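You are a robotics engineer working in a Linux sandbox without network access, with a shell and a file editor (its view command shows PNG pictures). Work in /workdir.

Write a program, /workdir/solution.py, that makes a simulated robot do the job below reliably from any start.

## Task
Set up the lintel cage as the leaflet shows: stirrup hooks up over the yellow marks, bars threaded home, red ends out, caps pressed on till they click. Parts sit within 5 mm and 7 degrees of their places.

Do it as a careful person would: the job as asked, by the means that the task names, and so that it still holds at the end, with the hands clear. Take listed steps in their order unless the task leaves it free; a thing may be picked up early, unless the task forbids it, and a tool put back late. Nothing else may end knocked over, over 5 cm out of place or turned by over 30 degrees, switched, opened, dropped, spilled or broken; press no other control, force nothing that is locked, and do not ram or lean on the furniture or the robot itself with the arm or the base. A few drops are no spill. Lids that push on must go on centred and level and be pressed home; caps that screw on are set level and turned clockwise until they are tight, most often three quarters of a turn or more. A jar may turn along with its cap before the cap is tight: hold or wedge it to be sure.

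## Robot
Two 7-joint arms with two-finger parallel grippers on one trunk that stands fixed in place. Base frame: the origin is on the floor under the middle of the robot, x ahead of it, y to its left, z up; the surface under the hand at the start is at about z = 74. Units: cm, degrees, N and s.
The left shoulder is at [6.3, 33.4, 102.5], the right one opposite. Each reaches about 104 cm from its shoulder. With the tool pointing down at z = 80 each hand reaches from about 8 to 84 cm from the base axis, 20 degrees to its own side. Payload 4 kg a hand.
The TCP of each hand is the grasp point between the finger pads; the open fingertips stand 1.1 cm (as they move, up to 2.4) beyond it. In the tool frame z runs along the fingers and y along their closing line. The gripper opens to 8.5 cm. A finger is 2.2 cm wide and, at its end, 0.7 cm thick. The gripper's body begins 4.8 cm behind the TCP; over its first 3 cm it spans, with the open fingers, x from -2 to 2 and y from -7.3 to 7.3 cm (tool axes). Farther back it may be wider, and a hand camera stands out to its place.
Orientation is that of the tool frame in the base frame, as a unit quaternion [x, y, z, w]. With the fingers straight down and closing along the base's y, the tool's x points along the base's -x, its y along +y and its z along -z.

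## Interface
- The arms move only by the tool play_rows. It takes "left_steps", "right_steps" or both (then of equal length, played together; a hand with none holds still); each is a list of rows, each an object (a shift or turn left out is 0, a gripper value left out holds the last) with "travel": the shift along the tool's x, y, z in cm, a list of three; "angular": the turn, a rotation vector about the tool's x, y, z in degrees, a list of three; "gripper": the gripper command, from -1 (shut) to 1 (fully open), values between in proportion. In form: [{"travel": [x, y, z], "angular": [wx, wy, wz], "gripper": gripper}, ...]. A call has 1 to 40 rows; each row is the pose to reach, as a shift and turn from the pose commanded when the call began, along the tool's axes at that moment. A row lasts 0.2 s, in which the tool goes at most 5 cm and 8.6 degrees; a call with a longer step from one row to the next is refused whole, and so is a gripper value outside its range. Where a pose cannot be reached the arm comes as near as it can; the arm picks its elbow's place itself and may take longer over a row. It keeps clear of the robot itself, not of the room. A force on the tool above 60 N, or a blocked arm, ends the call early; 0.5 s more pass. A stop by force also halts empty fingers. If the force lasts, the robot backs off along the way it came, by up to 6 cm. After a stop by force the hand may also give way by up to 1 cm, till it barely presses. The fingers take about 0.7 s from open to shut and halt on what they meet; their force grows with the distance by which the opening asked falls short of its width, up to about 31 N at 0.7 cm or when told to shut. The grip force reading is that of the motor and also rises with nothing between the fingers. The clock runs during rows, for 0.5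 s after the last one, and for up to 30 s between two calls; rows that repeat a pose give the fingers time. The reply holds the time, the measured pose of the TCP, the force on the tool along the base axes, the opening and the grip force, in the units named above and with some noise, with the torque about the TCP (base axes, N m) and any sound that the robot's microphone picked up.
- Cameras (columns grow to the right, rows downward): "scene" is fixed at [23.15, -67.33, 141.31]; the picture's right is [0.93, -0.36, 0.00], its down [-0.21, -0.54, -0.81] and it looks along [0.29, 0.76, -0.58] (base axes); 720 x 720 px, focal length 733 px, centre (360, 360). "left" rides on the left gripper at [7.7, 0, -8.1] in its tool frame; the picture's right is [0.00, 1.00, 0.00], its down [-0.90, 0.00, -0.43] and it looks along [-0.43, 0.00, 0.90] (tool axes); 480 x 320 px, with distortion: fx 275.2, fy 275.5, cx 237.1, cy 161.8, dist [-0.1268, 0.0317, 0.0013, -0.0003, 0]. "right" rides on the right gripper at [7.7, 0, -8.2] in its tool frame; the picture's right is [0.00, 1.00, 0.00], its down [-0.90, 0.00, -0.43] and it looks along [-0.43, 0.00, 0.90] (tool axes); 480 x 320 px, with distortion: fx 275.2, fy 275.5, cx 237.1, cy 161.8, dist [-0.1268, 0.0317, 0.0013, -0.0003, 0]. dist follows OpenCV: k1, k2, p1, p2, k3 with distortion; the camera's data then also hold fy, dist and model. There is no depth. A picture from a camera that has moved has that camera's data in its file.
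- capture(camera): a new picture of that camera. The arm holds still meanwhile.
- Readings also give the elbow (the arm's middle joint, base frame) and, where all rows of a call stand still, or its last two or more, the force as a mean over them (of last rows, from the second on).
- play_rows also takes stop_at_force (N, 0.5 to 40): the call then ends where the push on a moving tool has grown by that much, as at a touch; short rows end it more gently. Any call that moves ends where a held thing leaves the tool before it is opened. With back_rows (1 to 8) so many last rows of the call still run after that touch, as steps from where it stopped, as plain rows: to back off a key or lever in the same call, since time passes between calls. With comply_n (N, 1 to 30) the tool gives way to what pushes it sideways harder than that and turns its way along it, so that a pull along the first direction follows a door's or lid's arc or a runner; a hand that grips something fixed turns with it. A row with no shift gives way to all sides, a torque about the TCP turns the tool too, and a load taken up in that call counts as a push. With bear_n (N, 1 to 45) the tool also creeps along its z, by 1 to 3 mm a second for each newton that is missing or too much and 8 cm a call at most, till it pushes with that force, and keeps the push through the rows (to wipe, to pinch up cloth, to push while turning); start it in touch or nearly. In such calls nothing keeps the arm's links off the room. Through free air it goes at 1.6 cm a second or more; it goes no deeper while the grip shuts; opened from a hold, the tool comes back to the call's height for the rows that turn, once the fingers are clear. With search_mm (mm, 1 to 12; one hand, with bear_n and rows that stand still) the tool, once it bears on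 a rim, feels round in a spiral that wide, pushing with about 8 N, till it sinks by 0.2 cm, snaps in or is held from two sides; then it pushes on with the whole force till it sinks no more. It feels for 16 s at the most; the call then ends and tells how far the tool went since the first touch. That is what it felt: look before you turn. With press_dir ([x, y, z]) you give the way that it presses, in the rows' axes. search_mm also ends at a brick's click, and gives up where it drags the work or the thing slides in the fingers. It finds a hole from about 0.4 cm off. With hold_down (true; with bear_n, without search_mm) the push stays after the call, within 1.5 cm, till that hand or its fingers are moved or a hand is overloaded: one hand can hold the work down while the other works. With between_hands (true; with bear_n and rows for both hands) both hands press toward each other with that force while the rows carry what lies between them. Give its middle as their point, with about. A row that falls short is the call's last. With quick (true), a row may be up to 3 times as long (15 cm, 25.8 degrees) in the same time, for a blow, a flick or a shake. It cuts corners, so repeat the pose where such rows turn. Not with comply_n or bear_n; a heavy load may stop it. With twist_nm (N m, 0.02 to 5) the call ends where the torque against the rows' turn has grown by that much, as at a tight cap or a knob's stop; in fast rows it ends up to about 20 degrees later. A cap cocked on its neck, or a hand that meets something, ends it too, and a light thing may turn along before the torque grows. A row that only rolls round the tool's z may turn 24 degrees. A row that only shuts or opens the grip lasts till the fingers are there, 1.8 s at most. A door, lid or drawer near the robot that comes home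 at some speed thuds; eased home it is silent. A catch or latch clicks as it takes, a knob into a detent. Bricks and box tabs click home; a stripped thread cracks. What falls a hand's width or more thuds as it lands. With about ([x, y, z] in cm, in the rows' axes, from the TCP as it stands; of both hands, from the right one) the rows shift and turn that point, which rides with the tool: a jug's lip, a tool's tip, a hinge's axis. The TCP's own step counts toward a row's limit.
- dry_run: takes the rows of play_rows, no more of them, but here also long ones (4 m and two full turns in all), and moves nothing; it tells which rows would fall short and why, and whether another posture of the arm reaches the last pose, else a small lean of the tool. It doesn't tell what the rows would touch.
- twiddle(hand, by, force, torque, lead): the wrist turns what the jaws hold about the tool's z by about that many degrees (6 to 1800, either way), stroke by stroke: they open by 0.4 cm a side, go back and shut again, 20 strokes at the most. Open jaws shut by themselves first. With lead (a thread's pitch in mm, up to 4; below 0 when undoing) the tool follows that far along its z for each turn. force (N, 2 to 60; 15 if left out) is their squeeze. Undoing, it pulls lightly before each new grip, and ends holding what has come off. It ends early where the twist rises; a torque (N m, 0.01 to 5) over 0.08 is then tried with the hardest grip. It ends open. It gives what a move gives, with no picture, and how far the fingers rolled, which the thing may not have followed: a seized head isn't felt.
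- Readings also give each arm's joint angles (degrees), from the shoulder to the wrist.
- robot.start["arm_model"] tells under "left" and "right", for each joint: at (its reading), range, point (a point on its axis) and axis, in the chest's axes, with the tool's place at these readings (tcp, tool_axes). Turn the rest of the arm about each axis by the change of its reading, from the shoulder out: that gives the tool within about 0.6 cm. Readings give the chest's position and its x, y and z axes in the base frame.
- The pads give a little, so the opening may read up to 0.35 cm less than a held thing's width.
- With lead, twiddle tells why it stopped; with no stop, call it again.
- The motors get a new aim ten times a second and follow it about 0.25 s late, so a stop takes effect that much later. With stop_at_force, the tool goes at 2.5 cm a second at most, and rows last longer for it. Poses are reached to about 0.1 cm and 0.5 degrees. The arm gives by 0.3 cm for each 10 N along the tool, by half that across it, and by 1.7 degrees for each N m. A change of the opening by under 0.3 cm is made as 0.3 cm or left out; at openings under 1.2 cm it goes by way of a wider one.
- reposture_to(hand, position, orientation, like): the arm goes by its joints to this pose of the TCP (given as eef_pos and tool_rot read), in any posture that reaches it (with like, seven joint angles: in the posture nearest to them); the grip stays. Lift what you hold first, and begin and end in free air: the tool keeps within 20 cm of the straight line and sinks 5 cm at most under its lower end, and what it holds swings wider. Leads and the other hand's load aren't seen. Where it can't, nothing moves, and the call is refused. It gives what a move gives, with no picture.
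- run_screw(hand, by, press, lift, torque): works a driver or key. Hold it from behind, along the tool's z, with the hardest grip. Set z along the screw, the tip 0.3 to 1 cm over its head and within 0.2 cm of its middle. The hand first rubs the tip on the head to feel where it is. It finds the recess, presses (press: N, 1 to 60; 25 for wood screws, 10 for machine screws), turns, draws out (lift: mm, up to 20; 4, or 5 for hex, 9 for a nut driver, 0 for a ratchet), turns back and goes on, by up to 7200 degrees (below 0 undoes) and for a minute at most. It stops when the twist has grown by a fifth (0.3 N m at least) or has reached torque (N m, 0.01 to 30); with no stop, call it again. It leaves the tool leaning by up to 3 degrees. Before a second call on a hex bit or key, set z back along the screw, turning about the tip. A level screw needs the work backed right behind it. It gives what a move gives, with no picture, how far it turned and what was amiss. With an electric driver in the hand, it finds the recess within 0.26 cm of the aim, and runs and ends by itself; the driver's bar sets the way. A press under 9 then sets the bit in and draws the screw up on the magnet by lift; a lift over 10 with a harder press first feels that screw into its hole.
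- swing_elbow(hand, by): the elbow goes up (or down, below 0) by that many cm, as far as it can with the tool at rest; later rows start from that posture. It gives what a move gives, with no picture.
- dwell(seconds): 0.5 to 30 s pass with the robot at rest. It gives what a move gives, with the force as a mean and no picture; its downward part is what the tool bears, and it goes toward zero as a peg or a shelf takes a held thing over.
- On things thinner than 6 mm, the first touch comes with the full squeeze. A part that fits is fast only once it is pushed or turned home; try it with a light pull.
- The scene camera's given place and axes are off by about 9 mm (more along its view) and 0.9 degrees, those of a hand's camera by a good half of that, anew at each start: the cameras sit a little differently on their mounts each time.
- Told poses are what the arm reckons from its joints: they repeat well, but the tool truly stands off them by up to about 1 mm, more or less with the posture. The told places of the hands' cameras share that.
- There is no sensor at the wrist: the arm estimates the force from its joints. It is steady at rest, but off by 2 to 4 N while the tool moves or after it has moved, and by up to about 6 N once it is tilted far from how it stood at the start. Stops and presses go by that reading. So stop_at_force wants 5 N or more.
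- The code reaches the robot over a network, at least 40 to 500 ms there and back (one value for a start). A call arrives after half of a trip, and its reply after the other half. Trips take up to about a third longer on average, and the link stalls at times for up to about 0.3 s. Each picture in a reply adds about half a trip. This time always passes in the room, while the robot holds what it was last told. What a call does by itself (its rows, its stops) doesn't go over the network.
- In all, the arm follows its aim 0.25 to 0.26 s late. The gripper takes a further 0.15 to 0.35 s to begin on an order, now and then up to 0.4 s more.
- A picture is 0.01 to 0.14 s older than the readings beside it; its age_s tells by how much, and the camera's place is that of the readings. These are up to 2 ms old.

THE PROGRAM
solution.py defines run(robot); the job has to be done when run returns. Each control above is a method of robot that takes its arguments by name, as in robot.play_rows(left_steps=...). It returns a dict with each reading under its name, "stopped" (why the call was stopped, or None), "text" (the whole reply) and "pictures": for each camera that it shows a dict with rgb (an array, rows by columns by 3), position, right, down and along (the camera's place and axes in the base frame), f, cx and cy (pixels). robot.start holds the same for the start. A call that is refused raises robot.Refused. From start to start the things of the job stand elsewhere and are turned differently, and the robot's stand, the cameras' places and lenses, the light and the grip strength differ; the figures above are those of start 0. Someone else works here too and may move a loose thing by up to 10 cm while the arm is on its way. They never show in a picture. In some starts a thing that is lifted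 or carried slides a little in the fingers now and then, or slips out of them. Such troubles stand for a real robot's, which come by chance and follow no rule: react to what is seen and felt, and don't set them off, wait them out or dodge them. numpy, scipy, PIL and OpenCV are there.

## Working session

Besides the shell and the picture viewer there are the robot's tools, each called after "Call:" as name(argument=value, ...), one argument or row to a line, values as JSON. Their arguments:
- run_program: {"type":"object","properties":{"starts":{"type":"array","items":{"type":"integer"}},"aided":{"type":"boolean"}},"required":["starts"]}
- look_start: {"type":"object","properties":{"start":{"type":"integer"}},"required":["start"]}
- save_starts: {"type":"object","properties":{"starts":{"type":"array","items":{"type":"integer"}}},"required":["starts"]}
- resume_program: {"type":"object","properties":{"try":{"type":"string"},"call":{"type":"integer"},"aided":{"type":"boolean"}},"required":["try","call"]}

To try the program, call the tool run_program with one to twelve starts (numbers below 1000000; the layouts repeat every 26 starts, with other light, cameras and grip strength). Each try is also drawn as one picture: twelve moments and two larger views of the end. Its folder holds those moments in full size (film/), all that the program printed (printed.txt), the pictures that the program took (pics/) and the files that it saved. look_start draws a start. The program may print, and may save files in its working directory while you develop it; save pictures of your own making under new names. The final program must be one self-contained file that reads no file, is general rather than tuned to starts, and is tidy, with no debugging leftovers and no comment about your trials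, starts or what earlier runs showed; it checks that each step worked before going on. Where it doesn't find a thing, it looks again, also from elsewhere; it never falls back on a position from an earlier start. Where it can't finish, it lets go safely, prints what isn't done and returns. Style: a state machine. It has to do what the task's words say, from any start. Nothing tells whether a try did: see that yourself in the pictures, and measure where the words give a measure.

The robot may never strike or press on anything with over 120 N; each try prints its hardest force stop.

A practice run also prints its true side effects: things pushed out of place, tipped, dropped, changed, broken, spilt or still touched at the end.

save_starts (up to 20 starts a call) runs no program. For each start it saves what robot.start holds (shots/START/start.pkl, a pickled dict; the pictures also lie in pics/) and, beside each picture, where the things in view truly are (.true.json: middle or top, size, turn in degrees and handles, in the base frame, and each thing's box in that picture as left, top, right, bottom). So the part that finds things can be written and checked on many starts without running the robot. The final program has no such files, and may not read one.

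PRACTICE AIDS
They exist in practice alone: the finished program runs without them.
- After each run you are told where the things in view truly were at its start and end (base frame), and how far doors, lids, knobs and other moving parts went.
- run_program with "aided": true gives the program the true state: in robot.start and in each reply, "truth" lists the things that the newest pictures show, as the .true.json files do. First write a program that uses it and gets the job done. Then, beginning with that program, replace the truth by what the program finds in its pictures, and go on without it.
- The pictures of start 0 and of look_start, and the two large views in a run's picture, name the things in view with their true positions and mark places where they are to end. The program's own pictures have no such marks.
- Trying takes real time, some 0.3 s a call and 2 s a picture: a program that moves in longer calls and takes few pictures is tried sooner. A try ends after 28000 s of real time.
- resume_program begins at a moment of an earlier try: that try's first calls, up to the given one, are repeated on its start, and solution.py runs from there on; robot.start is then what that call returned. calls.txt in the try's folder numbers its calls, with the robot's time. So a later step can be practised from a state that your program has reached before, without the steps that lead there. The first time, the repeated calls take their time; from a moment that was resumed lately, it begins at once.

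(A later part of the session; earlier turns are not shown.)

```bash
cd /workdir && cat src/60_job.py
```

```text
# ------------------------------------------------------------------------------ the job

class Seat:
    """Where one part belongs, and the part that sits there once the step is done.

    The sag is the angle by which a bar droops before the end plate bears its tip.
    """

    def __init__(self, name, kind, pose, sag=0.0):
        self.name, self.kind, self.pose, self.sag = name, kind, pose, sag
        self.part = None
        self.tries = 0

    def along(self, distance):
        return shifted(self.pose, distance * self.pose[:3, 1])

    def slanted(self, distance, pitch, yaw):
        """A bar's pose on its way in, swung about its bearing in the entry plate."""
        pitch += np.interp(distance, (-4.5, -3.0), (0.0, self.sag))
        return swung(self.along(distance), self.along(Bar.HALF - HOME_Y - PLATE_Y), (pitch, 0, yaw))

    def offset(self, pose):
        return transform(inverse(self.pose), place(pose))

    def holds(self, pose):
        distance, angle = gap(self.pose, self.kind.plain(pose))
        return distance < (0.6 if self.kind is Bar else 0.4) and angle < 5

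    def entered_by(self, pose):
        """Whether a bar at a pose has its tip in this seat's hole, or a cap is on its bar."""
        if self.kind is Bar:
            hole = transform(inverse(pose), place(self.along(Bar.HALF + ENTRY_Y + 0.8 - HOME_Y)))
            return np.hypot(hole[0], hole[2]) < 1 and hole[1] < Bar.HALF
        return self.kind is Cap and np.linalg.norm(self.offset(pose)) < 1.5

    def goal_from(self, pose):
        """How far one grip has to take a part that is at a pose; a bar needs two."""
        if self.kind is not Bar:
            return self.pose
        return self.along(np.clip(self.offset(pose)[1] + 4, -14, 0) if self.entered_by(pose) else -14)


class Job:
    """The state machine. Each state is a method that returns the next one."""

    PATIENCE = 30
    TRIES_PER_SEAT = 10
    TRIES_PER_GRIP = 3
    # In the jig's frame: where a camera goes relative to what it looks at, where idle hands wait,
    # and where the bench is bare.
    ALL_ROUND = [(-14, -18, 26), (10, -17, 27), (0, 0, 33), (10, 17, 27), (-14, 18, 26), (-21, 2, 25),
                 (-3, -20, 26), (-3, 20, 26), (-9, 0, 30)]
    WATCH_FROM = {Stirrup: [(-14, -28, 17), (-22, -24, 22), (-4, -32, 24), (-30, -14, 26)],
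                  Bar: [(-26, 6, 19), (-20, 20, 24), (-10, 30, 28), (-28, 0, 28)],
                  Cap: [(-22, 6, 11), (-26, 6, 19), (-20, 20, 24), (-10, 30, 28), (-28, 0, 28)]}
    PARKING = {"left": (-16, 32, 32), "right": (-16, -50, 32)}
    BARE_SPOTS = {"left": [(-8, 27), (-2, 27), (-14, 27)], "right": [(0, -34), (0, -44)]}
    # How near to the entry plate the TCP may come, as y in the jig's frame.
    PUSH_LIMIT = -20.7
    # The pitches and yaws at which a bar is tried if it snags, and the forces for pressing a cap.
    SLANTS = [(0, 0), (1.5, 0), (-1.5, 0), (3, 0), (1, 1), (1, -1), (4.5, 0)]
    CAP_FORCES = (16, 23, 30, 36, 42)

    def __init__(self, robot):
        self.link = Link(robot)
        self.left, self.right = Arm(self.link, "left"), Arm(self.link, "right")
        self.left.other, self.right.other = self.right, self.left
        self.bench = Bench()
        self.jig = None
        self.seats = []
        self.holders = {Stirrup: [], Bar: [], Cap: []}
        self.arm = self.left
        self.seat = self.part = self.access = self.trouble_spot = self.failed_state = None
        self.mishaps = 0

    def run(self):
        state, setbacks = self.find_jig, 0
        while state and setbacks < self.PATIENCE:
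            try:
                state = state()
            except Setback as setback:
                print(f"{state.__name__}: {setback}")
                self.failed_state, state, setbacks = state, self.recover, setbacks + 1
        self.finish()

    # Helpers

    def set_jig(self, jig):
        """Starts the bench anew, with the jig, the spine of the bars' rack and the leaflet's stand."""
        self.jig, self.bench = jig, Bench()
        under_jig = make_pose((*jig[:2, 3], BENCH_Z), axes(jig))
        self.bench.add_fixture(boxes_at(jig, JIG_BOXES))
        self.bench.add_fixture(boxes_at(under_jig, [((-16.8, -47, 0), (-14.2, -25, 0.4))]))
        self.bench.add_fixture(boxes_at(nudged(under_jig, (13, 0, 0, 0, 35, 0)), [((0, -46, 0), (0.5, 18, 33))]), 1.5)

    def look(self, arm, target, offsets, most=None):
        return self.bench.look(arm, target, rotate(self.jig, offsets), most)

    def park(self, arm):
        """Takes a hand out of the way, if need be first sideways away from the other arm."""
        yaw, outward = (180, Y) if arm is self.left else (90, -Y)
        goal = make_pose(transform(self.jig, self.PARKING[arm.side]), tool_axes(yaw))
        try:
            self.bench.travel(arm, goal)
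        except NoWay:
            self.bench.travel(arm, shifted(arm.aim, 12 * outward))
            self.bench.travel(arm, goal)

    def go(self, tool):
        """Takes the working hand to a pose; the other hand makes way if it has to."""
        try:
            self.bench.travel(self.arm, tool)
        except NoWay:
            self.park(self.arm.other)
            self.bench.travel(self.arm, tool)

    def loose_parts(self, kind):
        seated = [seat.part for seat in self.seats]
        return [part for part in self.bench.parts if type(part) is kind and part not in seated]

    def bare_spots(self):
        return transform(self.jig, [(x, y, -BED_HEIGHT) for x, y in self.BARE_SPOTS[self.arm.side]])

    def resting_places(self, part):
        """Where a part can be laid down for a firm grip: on a vacant holder, a cap also on its side."""
        poses, others, obstacles = self.holders[type(part)], self.bench.part_points(part), self.bench.obstacles(part)
        if type(part) is Stirrup:
            poses = poses + [nudged(pose, (0, 0, 0, 0, 0, 180)) for pose in poses]
        if type(part) is Cap:
            poses = poses + [make_pose(spot + 1.9 * Z, turn(yaw * Z))
                             for spot in self.bare_spots() for yaw in (0, -90, 90)]
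        return [pose for pose in poses if clearance([boxes_at(pose, part.BOXES)], others, floor=0.0) > 0.4
                and any(self.bench.access(self.arm, part, pose, grasp, obstacles) for grasp in part.FIRM_GRASPS)]

    def way_to_take(self, part, last_resort):
        """An access that takes a part straight to the seat, else to a resting place, else just up."""
        seat, pick = self.seat, partial(self.bench.pick, self.arm, part)
        goals = [seat.goal_from(part.pose)]
        if seat.kind is Bar and seat.entered_by(part.pose):
            return pick(Bar.END_GRASPS, [seat.pose]) or pick(part.grasps(), goals)
        access = pick(part.FIRM_GRASPS, goals)
        if not access and (last_resort or not part.stored(part.pose)):
            goals = self.resting_places(part) + (goals if seat.kind is Stirrup else [])
            access = pick(part.grasps(), goals)
        return pick(part.grasps()) if last_resort and not access else access

    def way_to_put(self, goals):
        return self.bench.put(self.arm, self.part, self.arm.grasp, goals, self.bench.obstacles(self.part))

    def check_grip(self):
        if not self.arm.holding:
            raise Setback(f"the {self.part.NAME} is not in the fingers")

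    def measure_load(self, target):
        """Finds out with both cameras how the part sits in the fingers, in which it may have slid."""
        arm, kind = self.arm, self.seat.kind
        views = self.look(arm.other, target, self.WATCH_FROM[kind], 1) + [arm.look()]
        self.check_grip()
        rod, spread, fits = arm.pose @ arm.grasp.rod, (0.1, 1, 1, 15, 2 if arm.grasp.firm else 15, 2), []
        for slip in kind.SLIPS:
            pose, share = fit(kind, swung(arm.load_pose, rod, slip), views, self.bench.solids(), spread, pivot=rod)
            fits.append((share - np.linalg.norm(slip) / 300, share, pose))
            if fits[-1][0] > 0.7:
                break
        _, share, pose = max(fits, key=BY_RATING)
        if share < kind.LEAST_SHARE:
            raise Setback(f"the {kind.NAME} does not show where the fingers should hold it")
        arm.grasp = arm.grasp._replace(tool=inverse(pose) @ arm.pose)

    def bring_to(self, pose, target):
        """Carries the part to a pose, and corrects for the way it then sits in the fingers."""
        self.go(self.arm.tool_for(pose))
        for _ in range(3):
            self.measure_load(target)
            settled = np.less(gap(self.arm.load_pose, pose), (0.6, 3)).all()
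            if not (settled or self.way_to_put([self.access.pose])):
                raise Setback(f"the {self.part.NAME} has shifted too far in the fingers")
            self.go(self.arm.tool_for(pose))
            if settled:
                break

    def lower_to(self, pose, height):
        """Lowers the part from a height above a pose till it rests there."""
        arm, above = self.arm, shifted(pose, height * Z)
        self.bring_to(above, place(above) - 2 * Z)
        arm.follow([arm.tool_for(pose)], 0.5, guard=10)
        self.check_grip()
        if gap(arm.load_pose, pose)[0] > 0.5:
            arm.move([arm.tool_for(above)], 1.5)
            raise Setback(f"the {self.part.NAME} does not go all the way down")

    def let_go(self, opening):
        arm = self.arm
        self.part.pose, arm.load = self.part.plain(arm.load_pose), None
        arm.open_to(opening)
        arm.move([drawn_back(arm.aim)], 2.0)

    def lose_track(self, pose):
        """Marks the part as one that has to be looked for, beginning near a pose."""
        self.trouble_spot, self.part.pose = place(pose), None

    def locate(self, part, views, spread=(1, 1, 1, 20, 20, 20)):
        """Updates the pose of a part that should be about where it was. False if it does not show."""
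        pose, share = fit(type(part), part.pose, views, self.bench.solids(part), spread)
        if share > part.LEAST_SHARE:
            part.pose = part.settled(pose)
        return share > part.LEAST_SHARE

    def take_stock(self, kind, views, centre):
        """Checks the known parts of a kind that are in view, and searches for the missing ones."""
        def gone(part):
            in_view = part.pose is not None and sum(view.project(place(part.pose))[1] for view in views) >= 3
            return in_view and not self.locate(part, views)

        for part in filter(gone, self.loose_parts(kind)):
            part.pose = None
        for seat in self.seats:
            if seat.kind is kind is Stirrup and seat.part and (gone(seat.part) or not seat.holds(seat.part.pose)):
                seat.part.pose = seat.part = None
        lost = [part for part in self.loose_parts(kind) if part.pose is None]
        known = [part.pose for part in self.bench.parts if type(part) is kind and part.pose is not None]
        found = search(kind, len(lost), views, centre, self.bench.solids(), known)
        for part, pose in zip(lost, found):
            part.pose = pose
        for part in lost[:len(found)]:
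            self.locate(part, views)
            if self.seat is None and kind.stored(part.pose):
                self.holders[kind].append(kind.on_holder(part.pose))
                self.bench.add_fixture(boxes_at(self.holders[kind][-1], kind.HOLDER))

    # States

    def find_jig(self):
        """Looks for the jig, first from where the hands are and then from elsewhere."""
        def overviews():
            yield self.left.look()
            yield self.right.look()
            for arm, y in ((self.left, 25), (self.left, 50), (self.right, -10), (self.right, -35)):
                yield from self.bench.look(arm, np.array([62, y, BENCH_Z]), [(-20, 0, 46)])

        for view in overviews():
            clearness, jig = spot_jig(view)
            if clearness > 0.3:
                self.set_jig(calibrate(jig, [view])[0])
                return self.measure_jig
        raise Setback("the jig does not show")

    def measure_jig(self):
        """Calibrates both cameras on the jig, reads its marks and lays out the steps of the job."""
        views = []
        for arm, sights in ((self.left, ((-9, (-22, -6, 19)), (-9, (6, 14, 24)), (0, (-14, 18, 24)),
                                         (9, (-22, 0, 16)), (9, (-6, -18, 19)), (9, (8, -12, 22)))),
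                            (self.right, ((8, (-14, -22, 22)), (6, (0, -26, 24)), (-6, (-24, -4, 19)),
                                          (-8, (0, -10, 24)), (-16, (-14, -20, 18)), (-16, (2, -22, 17))))):
            self.park(arm.other)
            for y, offset in sights:
                views += self.look(arm, transform(self.jig, (0, y, 4)), [offset])
        jig, shares = calibrate(self.jig, views)
        for arm in (self.left, self.right):
            if sum(share > 0.6 for view, share in zip(views, shares) if view.arm is arm) < 3:
                raise Setback(f"the jig does not match the {arm.side} hand's pictures")
        sides = marked_sides(jig, views)
        self.set_jig(jig)
        for slot in reversed(range(len(SLOT_Y))):
            pose = make_pose((0, SLOT_Y[slot], 5.5), turn(90 * (1 + sides[slot]) * Z))
            self.seats.append(Seat(f"stirrup {slot + 1}", Stirrup, jig @ pose))
        for row, z, sag in zip(("lower", "upper"), HOLE_Z, (0.0, 1.4)):
            for kind, y in ((Bar, HOME_Y - Bar.HALF), (Cap, HOME_Y - 2 * Bar.HALF + 0.5)):
                self.seats += [Seat(f"{row} {side} {kind.NAME}", kind, jig @ make_pose((x, y, z)), sag)
                               for side, x in zip(("far", "near"), HOLE_X)]
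        self.bench.parts = [seat.kind() for seat in self.seats]
        return self.survey

    def survey(self):
        """Looks all round for the parts whose place is not known."""
        for arm, kinds, spots in (
                (self.right, (Bar, Cap), [(-6, -38), (2, -24), (2, -54), (-16, -18), (8, -8), (-18, -56)]),
                (self.left, (Stirrup,), [(-16, 3), (-2, 0), (-12, -14), (-12, 20), (9, 8), (9, -14)])):
            centres = [transform(self.jig, (x, y, 0)) for x, y in spots]
            if arm is self.arm and self.trouble_spot is not None:
                centres.insert(0, np.r_[(centres[0] + 2 * self.trouble_spot)[:2] / 3, self.jig[2, 3]])
            for centre in centres:
                if all(part.pose is not None for kind in kinds for part in self.loose_parts(kind)):
                    break
                self.park(arm.other)
                views = self.look(arm, centre, np.multiply(self.ALL_ROUND, 1.2 if Bar in kinds else 1.0), 6)
                for kind in kinds:
                    self.take_stock(kind, views, centre)
        self.trouble_spot = None
        return self.choose

    def choose(self):
        """Takes the leaflet's next step, a part for it (strayed ones first) and a way to take hold of that."""
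        self.seat = seat = next((seat for seat in self.seats if seat.part is None), None)
        if seat is None or seat.tries >= self.TRIES_PER_SEAT:
            return None
        if seat.tries == 0:
            self.link.clicked = False
        seat.tries += 1
        self.arm, self.part = self.left if seat.kind is Stirrup else self.right, None
        parts = [part for part in self.loose_parts(seat.kind) if part.pose is not None]
        parts.sort(key=lambda part: (not seat.holds(part.pose), not seat.entered_by(part.pose), part.stored(part.pose),
                                     -place(part.pose) @ rotate(self.jig, part.TAKEN_FROM)))
        if not parts:
            raise Setback(f"no {seat.kind.NAME} shows")
        if seat.holds(parts[0].pose) and (seat.kind is not Cap or self.link.clicked):
            seat.part = parts[0]
            return self.choose
        for _, alike in itertools.groupby(parts, key=lambda part: part.stored(part.pose)):
            for last_resort, part in itertools.product((False, True), alike):
                access = self.way_to_take(part, last_resort)
                if access:
                    self.part, self.access = part, access
                    return self.pick
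        for part in parts:
            part.pose = None
        self.bench.failed_tools.clear()
        raise Setback(f"there is no way to take hold of a {seat.kind.NAME}")

    def pick(self):
        """Goes to the part, makes sure that it is still there, and takes hold of it."""
        arm, part, access = self.arm, self.part, self.access
        tool_in_part = inverse(part.pose) @ access.tool
        self.go(drawn_back(access.tool))
        if not self.locate(part, [arm.look()], (0.4, 0.4, 0.2, 2, 2, 2)):
            raise Setback(f"the {part.NAME} is no longer where it was")
        tool = part.pose @ tool_in_part
        arm.open_to(access.opening)
        arm.follow([drawn_back(tool, 4.0), tool], 0.5, guard=10)
        if gap(arm.pose, tool)[0] > 0.5:
            raise Setback(f"something is in the way of the {part.NAME}")
        arm.open_to(0.0)
        if abs(arm.opening - access.grasp.width) > 0.3:
            raise Setback(f"the fingers did not close on the {part.NAME} as they should")
        arm.load, arm.grasp, part.pose, self.mishaps = part, access.grasp, None, 0
        free = arm.grasp.firm and any(gap(arm.load_pose, holder)[0] < 1 for holder in self.holders[type(part)])
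        return self.deliver if free or self.seat.entered_by(arm.load_pose) else self.lift

    def lift(self):
        """Lifts a part that has strayed from its holder, and looks how it has settled in the fingers."""
        arm, start = self.arm, self.arm.aim
        for way in self.bench.ways_out(arm):
            if arm.follow(way, 0.5, guard=15):
                self.measure_load(place(arm.load_pose))
                return self.deliver
            arm.follow([start], 0.5, guard=20)
        self.let_go(self.access.opening)
        raise Setback(f"the {self.part.NAME} is caught on something")

    def deliver(self):
        """Decides where the part can go with the grip that the hand has on it."""
        arm, seat = self.arm, self.seat
        fitting = {Stirrup: self.seat_stirrup, Bar: self.thread_bar, Cap: self.press_cap}[seat.kind]
        if seat.entered_by(arm.load_pose):
            return fitting if self.mishaps < self.TRIES_PER_GRIP else self.withdraw
        choices = []
        if self.mishaps < self.TRIES_PER_GRIP and (arm.grasp.firm or seat.kind is Stirrup):
            choices.append((fitting, [seat.goal_from(arm.load_pose)]))
        if self.mishaps < self.TRIES_PER_GRIP + 2:
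            choices.append((self.lay_down, self.resting_places(self.part)))
        for state, goals in choices:
            access = self.way_to_put(goals)
            if access:
                self.access = access
                return state
        return self.set_down

    def seat_stirrup(self):
        """Lowers the stirrup between its posts."""
        self.lower_to(self.seat.pose, POST_HEIGHT + 1.5)
        self.let_go(self.access.opening)
        return self.verify

    def thread_bar(self):
        """Pushes the bar in as far as this grip allows, and wiggles it where it snags."""
        arm, seat = self.arm, self.seat
        if not seat.entered_by(arm.load_pose):
            ready = seat.along(ENTRY_Y - 1.8 - HOME_Y)
            self.bring_to(ready, transform(ready, (Bar.HALF - 2) * Y))
        elif self.mishaps:
            self.measure_load(transform(arm.load_pose, (Bar.HALF - 6) * Y))
        overshoot = transform(inverse(self.jig), place(arm.tool_for(seat.pose)))[1] - self.PUSH_LIMIT
        depth = -overshoot if overshoot > 1 else 0.0
        for slant in self.SLANTS:
            way = np.arange(depth or 2.0, seat.offset(arm.load_pose)[1], -0.5)[::-1]
            arm.follow([arm.tool_for(seat.slanted(distance, *slant)) for distance in way], 0.6, guard=12)
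            self.check_grip()
            reached = seat.offset(arm.load_pose)[1]
            if reached > depth - 0.9:
                arm.follow([arm.tool_for(seat.along(reached + 0.2))], 0.5)
                self.let_go(self.access.opening)
                return self.choose if depth else self.verify
            entered = seat.entered_by(arm.load_pose)
            arm.follow([arm.tool_for(seat.along(reached - 2.0))], 0.5)
            if not entered:
                break
        raise Setback("the bar has run against something")

    def press_cap(self):
        """Slides the cap onto the bar's end and presses harder and harder till it clicks."""
        arm, seat, onward = self.arm, self.seat, self.seat.pose[:3, 1]
        if not seat.entered_by(arm.load_pose):
            distance = min(4.0, gap(arm.load_pose, seat.pose)[0])
            self.bring_to(seat.along(-distance), place(seat.along(-2.0)))
        arm.follow([arm.tool_for(seat.pose)], 0.3, guard=10)
        self.check_grip()
        if not seat.entered_by(arm.load_pose):
            arm.press(onward, 10, search_mm=5)
        if not seat.entered_by(arm.load_pose):
            arm.move([arm.tool_for(seat.along(-3.2))], 1.0)
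            raise Setback("the cap does not slide onto the bar")
        for force in self.CAP_FORCES:
            if not self.link.clicked:
                self.check_grip()
                arm.press(onward, force, comply_n=3)
        arm.press(onward, 3, comply_n=3)
        self.let_go(self.access.opening)
        if not self.link.clicked:
            raise Setback("the cap has not clicked")
        return self.verify

    def verify(self):
        """Looks whether the part sits in its place now that the hand is off it."""
        views = [self.arm.look(), self.arm.other.look()]
        if not (self.locate(self.part, views, (0.4, 0.4, 0.4, 5, 5, 5)) and self.seat.holds(self.part.pose)):
            raise Setback(f"the {self.seat.name} does not sit in its place")
        self.seat.part = self.part
        return self.choose

    def withdraw(self):
        """Draws out a bar that would not stay in its hole alone, or else lets go of the part where it is."""
        arm, seat = self.arm, self.seat
        if seat.offset(arm.load_pose)[1] < Bar.HALF - HOME_Y + ENTRY_Y:
            arm.move([arm.tool_for(seat.along(ENTRY_Y - 2.5 - HOME_Y))], 1.0)
            return self.deliver
        self.let_go(self.access.opening)
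        self.lose_track(self.part.pose)
        return self.survey

    def lay_down(self):
        """Puts the part in a resting place, from where it can be taken with a better grip."""
        self.lower_to(self.access.pose, 4.5)
        self.let_go(self.access.opening)
        self.lose_track(self.part.pose)
        return self.survey

    def set_down(self):
        """Lowers the part onto a bare spot of the bench; if there is no way to one, where it is."""
        arm = self.arm
        if self.mishaps < self.TRIES_PER_GRIP + 4:
            self.go(self.bench.over_spot(arm, self.bare_spots()))
        room = lowest(boxes_at(arm.aim, hand_boxes(arm.opening))) - BENCH_Z
        arm.follow([shifted(arm.aim, -room * Z)], 0.4, guard=8)
        self.let_go(arm.grasp.width + 2)
        self.lose_track(self.part.pose)
        return self.survey

    def recover(self):
        """Goes on with what is still in the hand; else backs off and takes stock."""
        arm, part = self.arm, self.part
        if not self.seats:
            return self.find_jig
        if part is None or part.pose is None and not arm.load:
            return self.survey
        if self.failed_state in (self.pick, self.lift):
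            self.bench.failed_tools.append(self.access.tool)
        if arm.holding:
            self.mishaps += 1
            return self.deliver
        self.lose_track(arm.load_pose if arm.load else part.pose)
        arm.load = None
        if arm.opening < self.access.opening - 0.3:
            arm.open_to(self.access.opening)
        arm.follow([drawn_back(arm.aim)], 2.0)
        return self.survey

    def finish(self):
        """Sets down what is still held, takes the hands away and tells what is not done."""
        arm = self.arm
        with suppress(Setback):
            if arm.holding and self.seat.entered_by(arm.load_pose):
                self.withdraw()
            if arm.holding:
                self.set_down()
        with suppress(Setback):
            if arm.load:
                self.let_go(self.access.opening)
        for hand in (arm, arm.other) if self.jig is not None else ():
            with suppress(Setback):
                self.park(hand)
        for hand in (arm, arm.other):
            with suppress(Setback):
                self.bench.travel(hand, hand.home)
        undone = [seat.name for seat in self.seats if seat.part is None] if self.seats else ["the whole cage"]
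        print("Not done: " + ", ".join(undone) if undone else "The cage is set up.")


def run(robot):
    Job(robot).run()
```

```bash
cd /workdir && cat src/00_head.py src/10_arm.py
```

```text
"""Sets up a lintel cage in its jig: five stirrups, four bars and four caps.

The left hand sets the stirrups; the right hand threads the bars and presses the caps on.
Whichever hand is free watches the other one with its camera. Things are found by fitting
their outlines to several pictures at once, after both hand cameras have been calibrated on
the jig. The class Job at the end is the state machine.

Units are cm, degrees and N. A pose is a 4 x 4 matrix in the robot's base frame.
"""
import itertools
from collections import namedtuple
from contextlib import suppress
from functools import cache, cached_property, partial
from operator import itemgetter

import cv2
import numpy as np
from scipy.ndimage import gaussian_filter1d
from scipy.spatial import cKDTree
from scipy.spatial.distance import cdist
from scipy.spatial.transform import Rotation

# The jig, in its own frame: the origin lies in the middle of its bed, x runs across it,
# y along it from the entry plate to the end plate, and z up.
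BENCH_Z = 74.0
BED_HEIGHT = 3.5
SLOT_Y = (-11.0, -5.5, 0.0, 5.5, 11.0)
POST_HEIGHT = 5.0
HOLE_X = (3.125, -3.125)
HOLE_Z = (1.3, 9.57)
ENTRY_Y = -17.39
PLATE_Y = 15.0
HOME_Y = 16.9
JIG_BOXES = (
    [((-7.0, -17.8, -BED_HEIGHT), (7.0, 17.8, 0.0)),
     ((-5.3, ENTRY_Y, 0.0), (5.3, -PLATE_Y, 12.0)),
     ((-5.3, PLATE_Y, 0.0), (5.3, 17.3, 12.0))]
    + [((x - 0.75, y - 0.8, 0.0), (x + 0.75, y + 0.8, POST_HEIGHT))
       for x in (-4.45, 4.45) for y in SLOT_Y])

FULL_OPENING = 8.5
PAD_HALF = 1.1
CAMERA_IN_TOOL = np.array([[0.0, -0.9028, -0.43, 7.7],
                           [1.0, 0.0, 0.0, 0.0],
                           [0.0, -0.43, 0.9028, -8.1],
                           [0.0, 0.0, 0.0, 1.0]])
X, Y, Z = np.eye(3)
RANDOM = np.random.default_rng(0)
BY_RATING = itemgetter(0)


class Setback(Exception):
    """A step did not work out; the job looks at the bench again and goes on from there."""


class NoWay(Setback):
    """A hand cannot get to a pose."""


# ----------------------------------------------------------------------------- geometry

def unit(vectors):
    vectors = np.asarray(vectors)
    return vectors / (np.linalg.norm(vectors, axis=-1, keepdims=True) + 1e-9)


def turn(rotation_vector):
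    return Rotation.from_rotvec(rotation_vector, degrees=True).as_matrix()


def turn_vector(rotation):
    return Rotation.from_matrix(rotation).as_rotvec(degrees=True)


def make_pose(position=(0.0, 0.0, 0.0), rotation=np.eye(3)):
    """One pose, or a stack of them."""
    position, rotation = np.asarray(position), np.asarray(rotation)
    pose = np.zeros(np.broadcast_shapes(position.shape[:-1], rotation.shape[:-2]) + (4, 4))
    pose[..., :3, :3], pose[..., :3, 3], pose[..., 3, 3] = rotation, position, 1.0
    return pose


def place(pose):
    return pose[..., :3, 3]


def axes(pose):
    return pose[..., :3, :3]


def inverse(pose):
    return make_pose(-axes(pose).T @ place(pose), axes(pose).T)


def rotate(pose, vectors):
    return np.asarray(vectors, float) @ np.swapaxes(axes(pose), -1, -2)


def transform(pose, points):
    return rotate(pose, points) + (place(pose) if pose.ndim == 2 else place(pose)[:, None])


def shifted(pose, shift):
    return make_pose(place(pose) + shift, axes(pose))


def nudged(pose, change):
    """The pose shifted along its own axes by change[:3] and turned about them by change[3:]."""
    change = np.asarray(change, float)
    return pose @ make_pose(change[..., :3], turn(change[..., 3:]))


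def squared(pose):
    """The pose without the rounding errors that have built up in its axes."""
    return make_pose(place(pose), turn(turn_vector(axes(pose))))


def gap(first, second):
    """The distance and the angle between two poses."""
    return (np.linalg.norm(place(first) - place(second)),
            np.linalg.norm(turn_vector(axes(first).T @ axes(second))))


def tool_axes(yaw, lean=0.0):
    """Fingers down with the camera looking along yaw; a lean swings the fingers that way too."""
    return turn(yaw * Z) @ turn((180.0 - lean) * Y)


def between(start, end, step, angle_step=7.5):
    """Evenly spaced poses after start, up to and including end."""
    distance, angle = gap(start, end)
    count = int(max(1, np.ceil(distance / step), np.ceil(angle / angle_step)))
    share = np.arange(1, count + 1)[:, None] / count
    change = inverse(start) @ end
    return list(nudged(start, share * np.r_[place(change), turn_vector(axes(change))]))


def path(waypoints, step, angle_step=7.5):
    """Poses on the straight lines from the first waypoint through all the others."""
    return [pose for start, end in zip(waypoints, waypoints[1:]) if max(gap(start, end)) > 0.005
            for pose in between(start, end, step, angle_step)]


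def swung(pose, pivot, angles):
    """The pose turned about the axes of a pivot."""
    return nudged(pivot, (0, 0, 0, *angles)) @ inverse(pivot) @ pose


def boxes_at(pose, boxes):
    """Boxes given by two corners in the frame of a pose, as (frame, lows, highs)."""
    corners = np.array(boxes, float)
    return pose, corners.min(axis=1), corners.max(axis=1)


def fingertip(opening):
    """How far the fingertips stand beyond the TCP."""
    return np.sqrt(5.7 ** 2 - (opening / 2 - 0.55) ** 2) - 3.3


def finger_boxes(opening):
    tip, half = fingertip(opening), opening / 2
    return [((-wide, side * (half + inner), tip - back), (wide, side * (half + outer), tip - front))
            for side in (-1, 1)
            for wide, inner, outer, front, back in ((1.1, 0.0, 0.75, 0.0, 2.0),
                                                    (1.1, 0.0, 1.4, 2.0, 3.8),
                                                    (1.5, 0.1, 2.7, 3.7, 5.8),
                                                    (1.9, 0.8, 4.2, 4.8, 7.5))]


def hand_boxes(opening):
    """The fingers, the gripper's body, the wrist and the cameras, in the tool's frame."""
    return finger_boxes(opening) + [((-2.0, -7.3, -9.0), (2.0, 7.3, -4.8)),
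                                    ((-4.6, -4.6, -36.0), (4.6, 4.6, -8.0)),
                                    ((4.0, -2.4, -13.0), (10.5, 2.4, -6.8)),
                                    ((4.0, -4.7, -19.5), (9.0, 4.7, -13.5)),
                                    ((-7.0, -2.2, -14.5), (-4.0, 2.2, -9.5))]


# --------------------------------------------------------------------------------- arms

class Kinematics:
    """One arm's joints, for choosing postures that stay clear of their limits."""

    SWIVEL = 2
    SWIVELS = (0, -20, 20, -40, 40, -60, 60, -75, 75)
    HAND_LENGTH = 31.0

    def __init__(self, start, side):
        model = start["arm_model"][side]
        chest = make_pose(start["chest position"], np.array(start["chest axes"]).T)
        self.zero = np.array(model["at"], float)
        self.limits = np.array(model["range"], float)
        self.points = transform(chest, model["point"])
        self.axes = unit(rotate(chest, model["axis"]))
        self.tool = chest @ make_pose(model["tcp"], np.array(model["tool_axes"]).T)
        self.skews = np.cross(np.eye(3), self.axes[:, None])
        self.shoulder = self.points[1]
        self.span = np.linalg.norm(self.points[[3, 5]] - self.points[[1, 3]], axis=1).sum()

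    def forward(self, joints):
        """The tool's pose, and each joint's point and axis."""
        angles = np.radians(joints - self.zero)[:, None, None]
        turns = (np.eye(3) + np.sin(angles) * self.skews
                 + (1 - np.cos(angles)) * self.skews @ self.skews)
        rotation, shift = np.eye(3), np.zeros(3)
        points, directions = np.empty((7, 3)), np.empty((7, 3))
        for k in range(7):
            points[k], directions[k] = rotation @ self.points[k] + shift, rotation @ self.axes[k]
            rotation = rotation @ turns[k]
            shift = points[k] - rotation @ self.points[k]
        return make_pose(shift, rotation) @ self.tool, points, directions

    def links(self, joints):
        """Points along the middle of the arm, from the shoulder to the gripper."""
        points = self.forward(joints)[1]
        return np.linspace(points[[1, 3, 5]], points[[3, 5, 6]], 10).reshape(-1, 3)

    def solve(self, goal, joints):
        """The joints next to the given ones that reach the goal with the same swivel, or None."""
        joints = np.array(joints, float)
        for _ in range(25):
            pose, points, directions = self.forward(joints)
            error = np.r_[place(goal) - place(pose),
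                          30 * np.radians(turn_vector(axes(goal) @ axes(pose).T))]
            if np.abs(error).max() < 0.05:
                return joints
            jacobian = np.c_[np.cross(directions, place(pose) - points), 30 * directions].T
            jacobian[:, self.SWIVEL] = 0.0
            step = np.degrees(jacobian.T @ np.linalg.solve(jacobian @ jacobian.T + np.eye(6), error))
            joints += step * min(1.0, 25 / np.abs(step).max())
        return None

    def strain(self, joints):
        """How awkward a posture is: near a limit, the upper arm leaning back or the wrist straight."""
        if joints is None:
            return np.inf
        margins = np.minimum(joints - self.limits[:, 0], self.limits[:, 1] - joints)
        margins = np.r_[margins, joints[1] + 15, abs(joints[5]) + 5]
        if margins.min() < 10:
            return np.inf
        return (joints[self.SWIVEL] / 60) ** 2 + (np.maximum(0, 35 - margins) ** 2).sum() / 150

    def posture(self, goal):
        """The easiest elbow-up posture for a pose, or None."""
        wrist = place(goal) - self.HAND_LENGTH * goal[:3, 2] - self.shoulder
        if np.linalg.norm(wrist) > self.span or wrist[2] + self.shoulder[2] < BENCH_Z + 15:
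            return None
        bearing = np.degrees(np.arctan2(wrist[1], wrist[0])) * self.axes[0, 2]
        best = None
        for swivel in self.SWIVELS:
            if (swivel / 60) ** 2 >= self.strain(best):
                break
            seed = np.array([bearing + swivel / 2, 35, swivel, 80, 0, 65, 0], float)
            pose, _, directions = self.forward(seed)
            seed[6] = turn_vector(axes(goal) @ axes(pose).T) @ directions[6]
            joints = self.solve(goal, seed)
            if joints is not None:
                best = min(best, (joints + 180) % 360 - 180, key=self.strain)
        return best

    def track(self, joints, waypoints):
        """The posture after following the waypoints, or None if that runs into a limit."""
        for pose in path(waypoints, 6.0, 15.0):
            joints = self.solve(pose, joints)
            if joints is None or min((joints - self.limits[:, 0]).min(),
                                     (self.limits[:, 1] - joints).min()) < 6:
                return None
        return joints


class Link:
    """The robot, its newest readings and whether it has heard a click."""

    def __init__(self, robot):
        self.robot = robot
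        self.readings = robot.start
        self.clicked = False

    def call(self, control, **arguments):
        try:
            reply = getattr(self.robot, control)(**arguments)
        except self.robot.Refused as refusal:
            raise NoWay(f"the robot refused {control}: {refusal}") from None
        if "time" in reply:
            self.readings = reply
        self.clicked |= any(sound in str(reply.get("heard")) for sound in ("snap", "click"))
        return reply


class Arm:
    """Moves one hand through poses, and keeps track of the pose that is commanded."""

    def __init__(self, link, side):
        self.link, self.side = link, side
        self.kinematics = Kinematics(link.robot.start, side)
        self.aim = self.home = self.pose
        self.mount = np.zeros(6)
        self.tint = np.zeros(3)
        self.other = None
        self.load = self.grasp = None

    def reading(self, name):
        return np.array(self.link.readings[f"{self.side}_{name}"], float)

    @property
    def pose(self):
        rotation = Rotation.from_quat(self.reading("tool_rot")).as_matrix()
        return make_pose(self.reading("eef_pos"), rotation)

    @property
    def joints(self):
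        return self.reading("joint angles")

    @property
    def opening(self):
        return float(self.reading("width"))

    @property
    def force(self):
        return self.reading("wrist_force")

    @property
    def holding(self):
        return self.load is not None and self.opening > 0.6 * self.grasp.width

    @property
    def load_pose(self):
        return self.pose @ inverse(self.grasp.tool)

    def tool_for(self, load_pose):
        """The tool's pose that puts the held part at a pose."""
        return load_pose @ self.grasp.tool

    def solids(self, pose):
        """The hand and what it holds, with the tool at a pose."""
        solids = [boxes_at(pose, hand_boxes(self.opening))]
        if self.load:
            solids.append(boxes_at(pose @ inverse(self.grasp.tool), self.load.BOXES))
        return solids

    def elbow_room(self, joints):
        """How far the arm is from the other arm in a posture, from middle to middle."""
        return cdist(self.kinematics.links(joints), self.other.kinematics.links(self.other.joints)).min()

    def play(self, rows, **options):
        return self.link.call("play_rows", **{f"{self.side}_steps": rows}, **options)

    def next_rows(self, poses):
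        """As many of the poses as fit into one call, as rows."""
        rows, previous = [], np.zeros(3)
        for pose in poses[:40]:
            change = inverse(self.aim) @ pose
            angular = turn_vector(axes(change))
            if rows and np.linalg.norm(angular - previous) > 8.5:
                break
            rows.append({"travel": place(change).tolist(), "angular": angular.tolist()})
            previous = angular
        return rows

    def follow(self, waypoints, step=3.5, guard=None):
        """Goes straight from one waypoint to the next. False if a push of guard N ended that."""
        poses = path([self.aim] + waypoints, step)
        options = {} if guard is None else {"stop_at_force": guard}
        while poses:
            rows = self.next_rows(poses)
            heading = unit(place(poses[len(rows) - 1]) - place(self.aim))
            reply = self.play(rows, **options)
            stopped = reply["stopped"]
            if stopped:
                if "row's line" in stopped:
                    row = min([self.aim] + poses, key=lambda pose: gap(pose, self.pose)[0])
                    self.aim = shifted(row, (place(self.pose) - place(row)) @ heading * heading)
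                else:
                    self.aim = self.pose
                if guard is not None and "as was asked" in stopped:
                    return False
                raise Setback(stopped.split(";")[0])
            if "out of reach" in reply["text"]:
                self.aim = self.pose
                raise NoWay(f"out of the {self.side} arm's reach")
            self.aim, poses = poses[len(rows) - 1], poses[len(rows):]
        return True

    def move(self, waypoints, step=3.5):
        """Follows waypoints through free air and makes sure that the hand has arrived."""
        goal = waypoints[-1]
        for allowed in (0.15, 0.25, 0.4):
            self.follow(waypoints, step)
            distance, angle = gap(self.pose, goal)
            if distance < allowed and angle < 4 * allowed:
                return
            self.link.call("dwell", seconds=0.5)
            self.aim, waypoints, step = self.pose, [goal], 1.0
            if distance > 3 or np.linalg.norm(self.force) > 15:
                break
        raise Setback(f"the {self.side} hand fell short by {distance:.1f} cm")

    def reposture(self, goal, joints):
        stopped = self.link.call(
            "reposture_to", hand=self.side, position=place(goal).tolist(),
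            orientation=Rotation.from_matrix(axes(goal)).as_quat().tolist(),
            like=joints.tolist())["stopped"]
        self.aim = self.pose if stopped else goal
        if stopped:
            raise Setback(stopped.split(";")[0])

    def press(self, direction, force, **options):
        """Lets the tool creep in a direction till it pushes with a force."""
        self.play([{}] * 8, bear_n=force, press_dir=(direction @ axes(self.aim)).tolist(), **options)
        self.aim = self.pose

    def open_to(self, opening):
        self.play([{"gripper": float(np.clip(2 * opening / FULL_OPENING - 1, -1, 1))}])

    def look(self):
        return View(self.link.call("capture", camera=self.side)["pictures"][self.side], self)
```

```bash
cd /workdir && cat src/50_room.py; cat dev/q8.py; cat dev/cfg.py dev/drop.py
```

```text
# ---------------------------------------------------------------------------- the bench

def surface(solid, spacing=0.6):
    """Points that cover the faces of a solid's boxes."""
    frame, lows, highs = solid
    points = []
    for low, high in zip(lows, highs):
        counts = np.ceil((high - low) / spacing).astype(int) + 1
        grid = np.stack(np.meshgrid(*map(np.linspace, low, high, counts)), axis=-1).reshape(-1, 3)
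        points.append(grid[((grid == low) | (grid == high)).any(axis=1)])
    return transform(frame, np.concatenate(points))


def lowest(solid):
    frame, lows, highs = solid
    return frame[2, 3] + np.minimum(lows * frame[2, :3], highs * frame[2, :3]).sum(axis=1).min()


def clearance(solids, obstacles, floor=BENCH_Z):
    """How far the solids stay from the obstacle points and above the floor, up to 3 cm."""
    least = min([3.0] + [lowest(solid) - floor for solid in solids])
    for frame, lows, highs in solids:
        local = (obstacles - place(frame)) @ axes(frame)
        for axis in (1, 0, 2):
            local = local[(local[:, axis] > lows[:, axis].min() - least)
                          & (local[:, axis] < highs[:, axis].max() + least)]
        outside = np.maximum(lows[:, None] - local, local - highs[:, None]).max(axis=2)
        least = outside.min(initial=least)
    return least


def raised(pose, height):
    return shifted(pose, max(0.0, height - pose[2, 3]) * Z)


def drawn_back(tool, distance=5.0):
    return shifted(tool, -distance * tool[:3, 2])


class Access(namedtuple("Access", "cost pose grasp opening")):
    """How the open hand gets to and from a grasp on a part that lies at a pose."""

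    @property
    def tool(self):
        return self.pose @ self.grasp.tool


class Bench:
    """What stands on the bench, and how the hands get about above it."""

    SAFE_Z = 106.0
    ABOVE_PARTS_Z = BENCH_Z + 11

    def __init__(self):
        self.fixtures = []
        self.fixture_points = np.zeros((0, 3))
        self.parts = []
        self.failed_tools = []

    def add_fixture(self, solid, spacing=0.6):
        self.fixtures.append(solid)
        self.fixture_points = np.r_[self.fixture_points, surface(solid, spacing)]

    def part_solids(self, *left_out):
        return [boxes_at(part.pose, part.BOXES) for part in self.parts
                if part.pose is not None and part not in left_out]

    def solids(self, *left_out):
        return self.fixtures + self.part_solids(*left_out)

    def part_points(self, *left_out):
        return np.concatenate([np.zeros((0, 3)), *map(surface, self.part_solids(*left_out))])

    def obstacles(self, *left_out):
        """Points on all that stands on the bench."""
        return np.r_[self.fixture_points, self.part_points(*left_out)]

    @staticmethod
    def other_hand(arm):
        return np.concatenate([surface(solid, 2.0) for solid in arm.other.solids(arm.other.pose)])

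    def route(self, arm, start, goal, halfway=None):
        """The lowest clear way to the goal: up, across by way of the halfway axes, and down."""
        if clearance(arm.solids(goal), self.other_hand(arm), floor=0.0) < 1.5:
            raise NoWay(f"the {arm.other.side} hand is in the way")
        if halfway is None:
            halfway = axes(start) @ turn(turn_vector(axes(start).T @ axes(goal)) / 2)
        obstacles = np.r_[self.obstacles(), self.other_hand(arm)]
        known = [part.pose is not None or part in (arm.load, arm.other.load) for part in self.parts]
        free_from = BENCH_Z if known and all(known) else self.ABOVE_PARTS_Z

        def room(waypoints, floor):
            return (clearance(arm.solids(pose), obstacles, floor)
                    for pose in waypoints[:1] + path(waypoints, 1.2, 4.0))

        def wide(*waypoints):
            margin = 2.5 if arm.load and not arm.grasp.firm else 1.0
            return all(distance > margin for distance in room(list(waypoints), free_from))

        def passable(end, *waypoints):
            margin = min(1.2, *room([end], 0.0)) - 0.4
            return all(distance > margin for distance in room([end, *waypoints], 0.0))

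        if np.less(gap(start, goal), (2, 15)).all() and (passable(start, goal) or passable(goal, start)):
            return [start, goal]
        detours = [0 * X] + [size * side for size in (4, 12) for side in (-Y, Y, X, -X)]
        for height in np.arange(min(start[2, 3], goal[2, 3]), 135.0, 1.5):
            top, end = raised(start, height), raised(goal, height)
            if not (wide(top) and wide(end)):
                continue
            if not (passable(start, top) and passable(goal, end)):
                break
            for detour in detours:
                across = [top, make_pose((place(top) + place(end)) / 2 + detour, halfway), end]
                if wide(*across):
                    return [start, *across, goal]
        raise NoWay(f"no clear way for the {arm.side} hand")

    def ways_out(self, arm):
        """A few ways to lift a load from where it lies, each to another side, the clearest first.

        Straight up comes first unless a loose part lies on the load. On the other ways the load
        is tipped up on its lowest point and slid out from under something before it rises.
        """
        obstacles, core = self.obstacles(), transform(inverse(arm.grasp.tool), arm.load.POINTS)
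        foot = min(transform(arm.aim, core), key=lambda point: point[2])

        def snag(pose, solids):
            points = transform(pose, core)
            rooms = (clearance(solids, points, floor=0.0), points[:, 2].min() - BENCH_Z,
                     clearance(arm.solids(pose)[:1], obstacles))
            return (np.maximum(0.0, 0.15 - np.array(rooms)) ** 2).sum()

        def rated(solids, bearing, tilt, distance):
            pivot = make_pose(foot, turn(bearing * Z))
            tipped = swung(arm.aim, pivot, (0, -tilt, 0))
            slid = shifted(tipped, distance * (pivot[:3, 0] + 0.04 * Z))
            way = [arm.aim, tipped, slid, shifted(slid, 9 * Z)]
            if arm.kinematics.track(arm.joints, way) is None:
                return np.inf, way[1:]
            poses = path(way + [shifted(slid, 16 * Z)], 0.5, 3.0)
            return sum(snag(pose, solids) for pose in poses) + len(poses) / 200, way[1:]

        moves = [(0, 2.0), (0, 5.0), (12, 0.8), (20, 1.7)]
        choices = [rated(self.part_solids(), 0, 0, 0.0)]
        for bearing in range(0, 360, 30):
            choices.append(min((rated(self.solids(), bearing, *move) for move in moves), key=BY_RATING))
        return [way for _, way in sorted(choices, key=BY_RATING)[:5]]

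    def travel(self, arm, goal):
        """Takes a hand through free air to a pose, and the arm into an easy posture."""
        kinematics, halfway = arm.kinematics, None
        joints = kinematics.posture(goal)
        if joints is None:
            raise NoWay(f"out of the {arm.side} arm's reach")
        if arm.elbow_room(joints) < min(16.0, arm.elbow_room(arm.joints)):
            raise NoWay(f"the {arm.other.side} arm is in the way")
        if abs(joints[6] - arm.joints[6]) > 120:
            by_joints = axes(kinematics.forward((arm.joints + joints) / 2)[0])
            fingers = unit(arm.aim[:3, 2] + goal[:3, 2])
            halfway = turn(np.degrees(np.cross(by_joints[:, 2], fingers))) @ by_joints
        waypoints = self.route(arm, arm.aim, goal, halfway)
        reached = kinematics.track(arm.joints, waypoints)
        extra_strain = kinematics.strain(reached) - kinematics.strain(joints)
        awkward = extra_strain > 6 if arm.load else extra_strain > 1.5 or np.abs(reached - joints).max() > 70
        if awkward and len(waypoints) > 2:
            return self.swing_over(arm, goal, joints)
        arm.follow(waypoints[1:2], 2.0)
        arm.follow(waypoints[2:-1])
        if not arm.load and abs(arm.joints[kinematics.SWIVEL]) > 100:
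            return self.swing_over(arm, goal, joints)
        return arm.move([goal])

    def swing_over(self, arm, goal, joints):
        """Goes to a pose by way of a change of posture high above the bench, near the shoulder if need be."""
        kinematics = arm.kinematics

        def above(pose):
            return raised(pose, self.SAFE_Z + (8 if arm.load else 0))

        def near_shoulder(pose):
            outward = (place(pose) - kinematics.shoulder) * (X + Y)
            upright = turn(np.degrees(np.cross(pose[:3, 2], -Z))) @ axes(pose)
            return above(make_pose(place(pose) - outward + 45 * unit(outward), upright))

        for aloft in (above, near_shoulder):
            with suppress(NoWay):
                up, down = self.route(arm, arm.aim, aloft(arm.aim)), self.route(arm, aloft(goal), goal)
                posture = kinematics.track(joints, down[::-1])
                if posture is not None:
                    arm.follow(up[1:], 2.5)
                    arm.reposture(down[0], posture)
                    return arm.move(down[1:])
        raise NoWay(f"the {arm.side} arm cannot change its posture")

    def viewpoint(self, arm, eye, target):
        """The handiest tool pose that puts the arm's camera at the eye, looking at the target."""
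        along = unit(target - eye)
        right = unit(np.cross(along, Z + 0.01 * X))
        camera = make_pose(eye, np.array([right, np.cross(along, right), along]).T)
        obstacles, best = np.r_[self.obstacles(), self.other_hand(arm)], (np.inf, None)
        for roll in range(0, 360, 30):
            pose = nudged(camera, (0, 0, 0, 0, 0, roll)) @ inverse(CAMERA_IN_TOOL)
            hand = [boxes_at(pose, hand_boxes(FULL_OPENING))]
            if pose[2, 2] > -0.3 or clearance(hand, obstacles, self.ABOVE_PARTS_Z) < 1.5:
                continue
            joints = arm.kinematics.posture(pose)
            if joints is not None and arm.elbow_room(joints) > 19:
                cost = arm.kinematics.strain(joints) + np.abs(joints - arm.joints).max() / 120 + 2 * pose[2, 2]
                best = min(best, (cost, pose), key=BY_RATING)
        if best[1] is None:
            raise NoWay(f"the {arm.side} camera cannot get there")
        return best[1]

    def look(self, arm, target, offsets, most=None):
        """Pictures of a target from those of the offsets that the arm's camera can get to."""
        views = []
        for offset in offsets:
            with suppress(NoWay):
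                self.travel(arm, self.viewpoint(arm, target + offset, target))
                if arm.opening < FULL_OPENING - 0.5:
                    arm.open_to(FULL_OPENING)
                views.append(arm.look())
            if len(views) == most:
                break
        return views

    def over_spot(self, arm, spots):
        """A tool pose that holds the arm's load as flat and low as it can, just above one of the spots."""
        obstacles, choices = self.obstacles(), []
        tilts = [0 * X] + [angle * axis for angle in (25, 50) for axis in (X, -X, Y, -Y)]
        for spot, yaw, tilt in itertools.product(spots, range(0, 360, 15), tilts):
            tool = make_pose(rotation=tool_axes(yaw) @ turn(tilt))
            tool = shifted(tool, -min(map(lowest, arm.solids(tool))) * Z)
            load = tool @ inverse(arm.grasp.tool)
            top = load[2, 3] + np.linalg.norm(load[2, :3] * arm.load.EXTENT)
            choices.append((top + gap(arm.aim, tool)[1] / 180, shifted(tool, spot - place(load) * (X + Y))))
        for _, tool in sorted(choices, key=BY_RATING):
            if clearance(arm.solids(tool), obstacles, floor=0.0) > 1.5 and arm.kinematics.posture(tool) is not None:
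                return shifted(tool, 2.5 * Z)
        raise NoWay(f"there is no room to set the {arm.load.NAME} down")

    def access(self, arm, part, pose, grasp, obstacles):
        """The access to a grasp on a part that lies at a pose, or None."""
        tool = pose @ grasp.tool

        def room(opening, distance, points):
            return clearance([boxes_at(drawn_back(tool, distance), hand_boxes(opening))], points, BENCH_Z - 1)

        if (tool[2, 2] > 0.05 or lowest(boxes_at(tool, hand_boxes(grasp.width))) < BENCH_Z
                or room(grasp.width, 0, obstacles) < 0.1
                or cdist([place(drawn_back(tool, Kinematics.HAND_LENGTH))], obstacles).min() < 11):
            return None
        points = np.r_[obstacles, surface(boxes_at(pose, part.BOXES))]
        least, opening = max((min(0.8, *(room(opening, distance, points) for distance in (0, 2, 5))), opening)
                             for opening in grasp.width + np.array([0.9, 1.6, 2.2]))
        joints = arm.kinematics.posture(drawn_back(tool)) if least > 0.1 else None
        strain = np.inf if joints is None else arm.kinematics.strain(arm.kinematics.solve(tool, joints))
        cost = strain / 2 + 6 * (1 + tool[2, 2]) ** 2 + 2 * (0.8 - least)
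        return Access(cost, pose, grasp, opening) if cost < np.inf else None

    def put(self, arm, part, grasp, goals, obstacles):
        """The easiest access to one of the goals for a part in a grasp, or None."""
        accesses = [self.access(arm, part, goal, grasp, obstacles) for goal in goals]
        return min(filter(None, accesses), key=lambda access: access.cost, default=None)

    def pick(self, arm, part, grasps, goals=()):
        """The easiest access to a part, with a grasp that also suits one of the goals if any are given.

        An access that has failed before costs more, and one that has failed twice is left out.
        """
        obstacles, best, least = self.obstacles(part), None, np.inf
        for symmetry in part.SYMMETRIES:
            pose = part.plain(part.pose) @ symmetry
            for grasp in sorted(grasps, key=lambda grasp: grasp.cost):
                if grasp.cost + 0.2 > least:
                    break
                pick = self.access(arm, part, pose, grasp, obstacles)
                if pick is None:
                    continue
                failures = sum(np.less(gap(pick.tool, tool), (2, 20)).all() for tool in self.failed_tools)
                cost = grasp.cost + pick.cost + failures
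                if failures < 2 and cost + 0.2 < least:
                    put = self.put(arm, part, grasp, goals, obstacles) if goals else pick
                    if put and cost + put.cost < least:
                        best, least = pick, cost + put.cost
            if best:
                break
        return best


# nominal plan at the corners of the layout range
exec(open('/workdir/dev/replay.py').read())
import copy
T=np.array([np.r_[place(true_jig(n))[:2],turn_vector(axes(true_jig(n)))[2]] for n in range(26)]); print(T.T.round(1))
job,V,L=replay('runs/030_start106',58,'pick')
j0=job.jig; P0=[p.pose for p in job.bench.parts]; H0={k:list(v) for k,v in job.holders.items()}; S0=[s.pose for s in job.seats]; parts=job.bench.parts
for x,y,a in [(73.5,16.6,-5.5),(72,26,-6),(68.8,28.4,2.5),(63,28,7),(52,30.5,2.8),(54.5,17.7,0),(58,26.6,-4.4),(57,16,-6)]:
    j=make_pose((x,y,77.5),turn(a*Z)); M=j@inverse(j0); job.set_jig(j); self=job.bench; self.parts=parts
    for p,q in zip(parts,P0): p.pose=M@q
    for s,q in zip(job.seats,S0): s.pose=M@q; s.tries=0; s.part=None
    job.holders={k:[M@h for h in v] for k,v in H0.items()}
    for k,hs in job.holders.items():
        for h in hs: self.add_fixture(boxes_at(h,k.HOLDER))
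    out=[]
    try:
      while job.choose() is not None:
        goal=job.seat.pose if job.seat.entered_by(job.part.pose) else job.seat.goal_from(job.part.pose)
        put=self.put(job.arm,job.part,job.access.grasp,[goal],self.obstacles(job.part)); k=job.arm.kinematics
        out.append(('' if job.access.grasp.firm else '!')+'/'.join('X' if a_ is None else str(round(k.span-np.linalg.norm(place(drawn_back(a_.tool,36))-k.shoulder))) for a_ in (job.access,put)))
        job.part.pose=goal
        if goal is job.seat.pose: job.seat.part=job.part
    except Setback as e: out.append(str(e))
    print(x,y,a,*out)

DROP_KINDS = ('stirrup',); SEED = 2


# ---- development: lets parts fall, to practise the recovery ----
_DROP = dict(rng=None, left=None, done=set())
_ROWS = {'stirrup': 26, 'bar': 70, 'cap': 22}
_play = Arm.play
def _dropping(s, rows, **o):
    job, D = _J[0], _DROP
    if D['rng'] is None: D['rng'] = np.random.default_rng(int(np.asarray(s.link.robot.start['pictures']['left']['rgb']).sum()) + SEED)
    if not (s.load and 'travel' in rows[0] and s.load.NAME in DROP_KINDS and job.seat.name not in D['done']): return _play(s, rows, **o)
    if D['left'] is None: D['left'] = int(D['rng'].integers(1, _ROWS[s.load.NAME] if D['rng'].random() < .4 else 20))
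    if D['left'] > len(rows):
        D['left'] -= len(rows); return _play(s, rows, **o)
    k = D['left']; rows = [dict(r) for r in rows[:k + 2]]; rows[max(0, k - 2)]['gripper'] = 2 * (s.grasp.width + 0.8) / 8.5 - 1
    _play(s, rows, **o); r = _play(s, [{'gripper': -1}]); D['done'].add(job.seat.name); D['left'] = None
    log('DROPPED', s.load.NAME, _inJ(s.load_pose))
    return dict(r, stopped='the held thing left the tool (test)')
Arm.play = _dropping
_choose = Job.choose
def choose(s):
    seat = next((seat for seat in s.seats if seat.part is None), None)
    if DROP_KINDS == ('stirrup',) and seat and seat.kind is not Stirrup: return None
    return _choose(s)
Job.choose = choose
```

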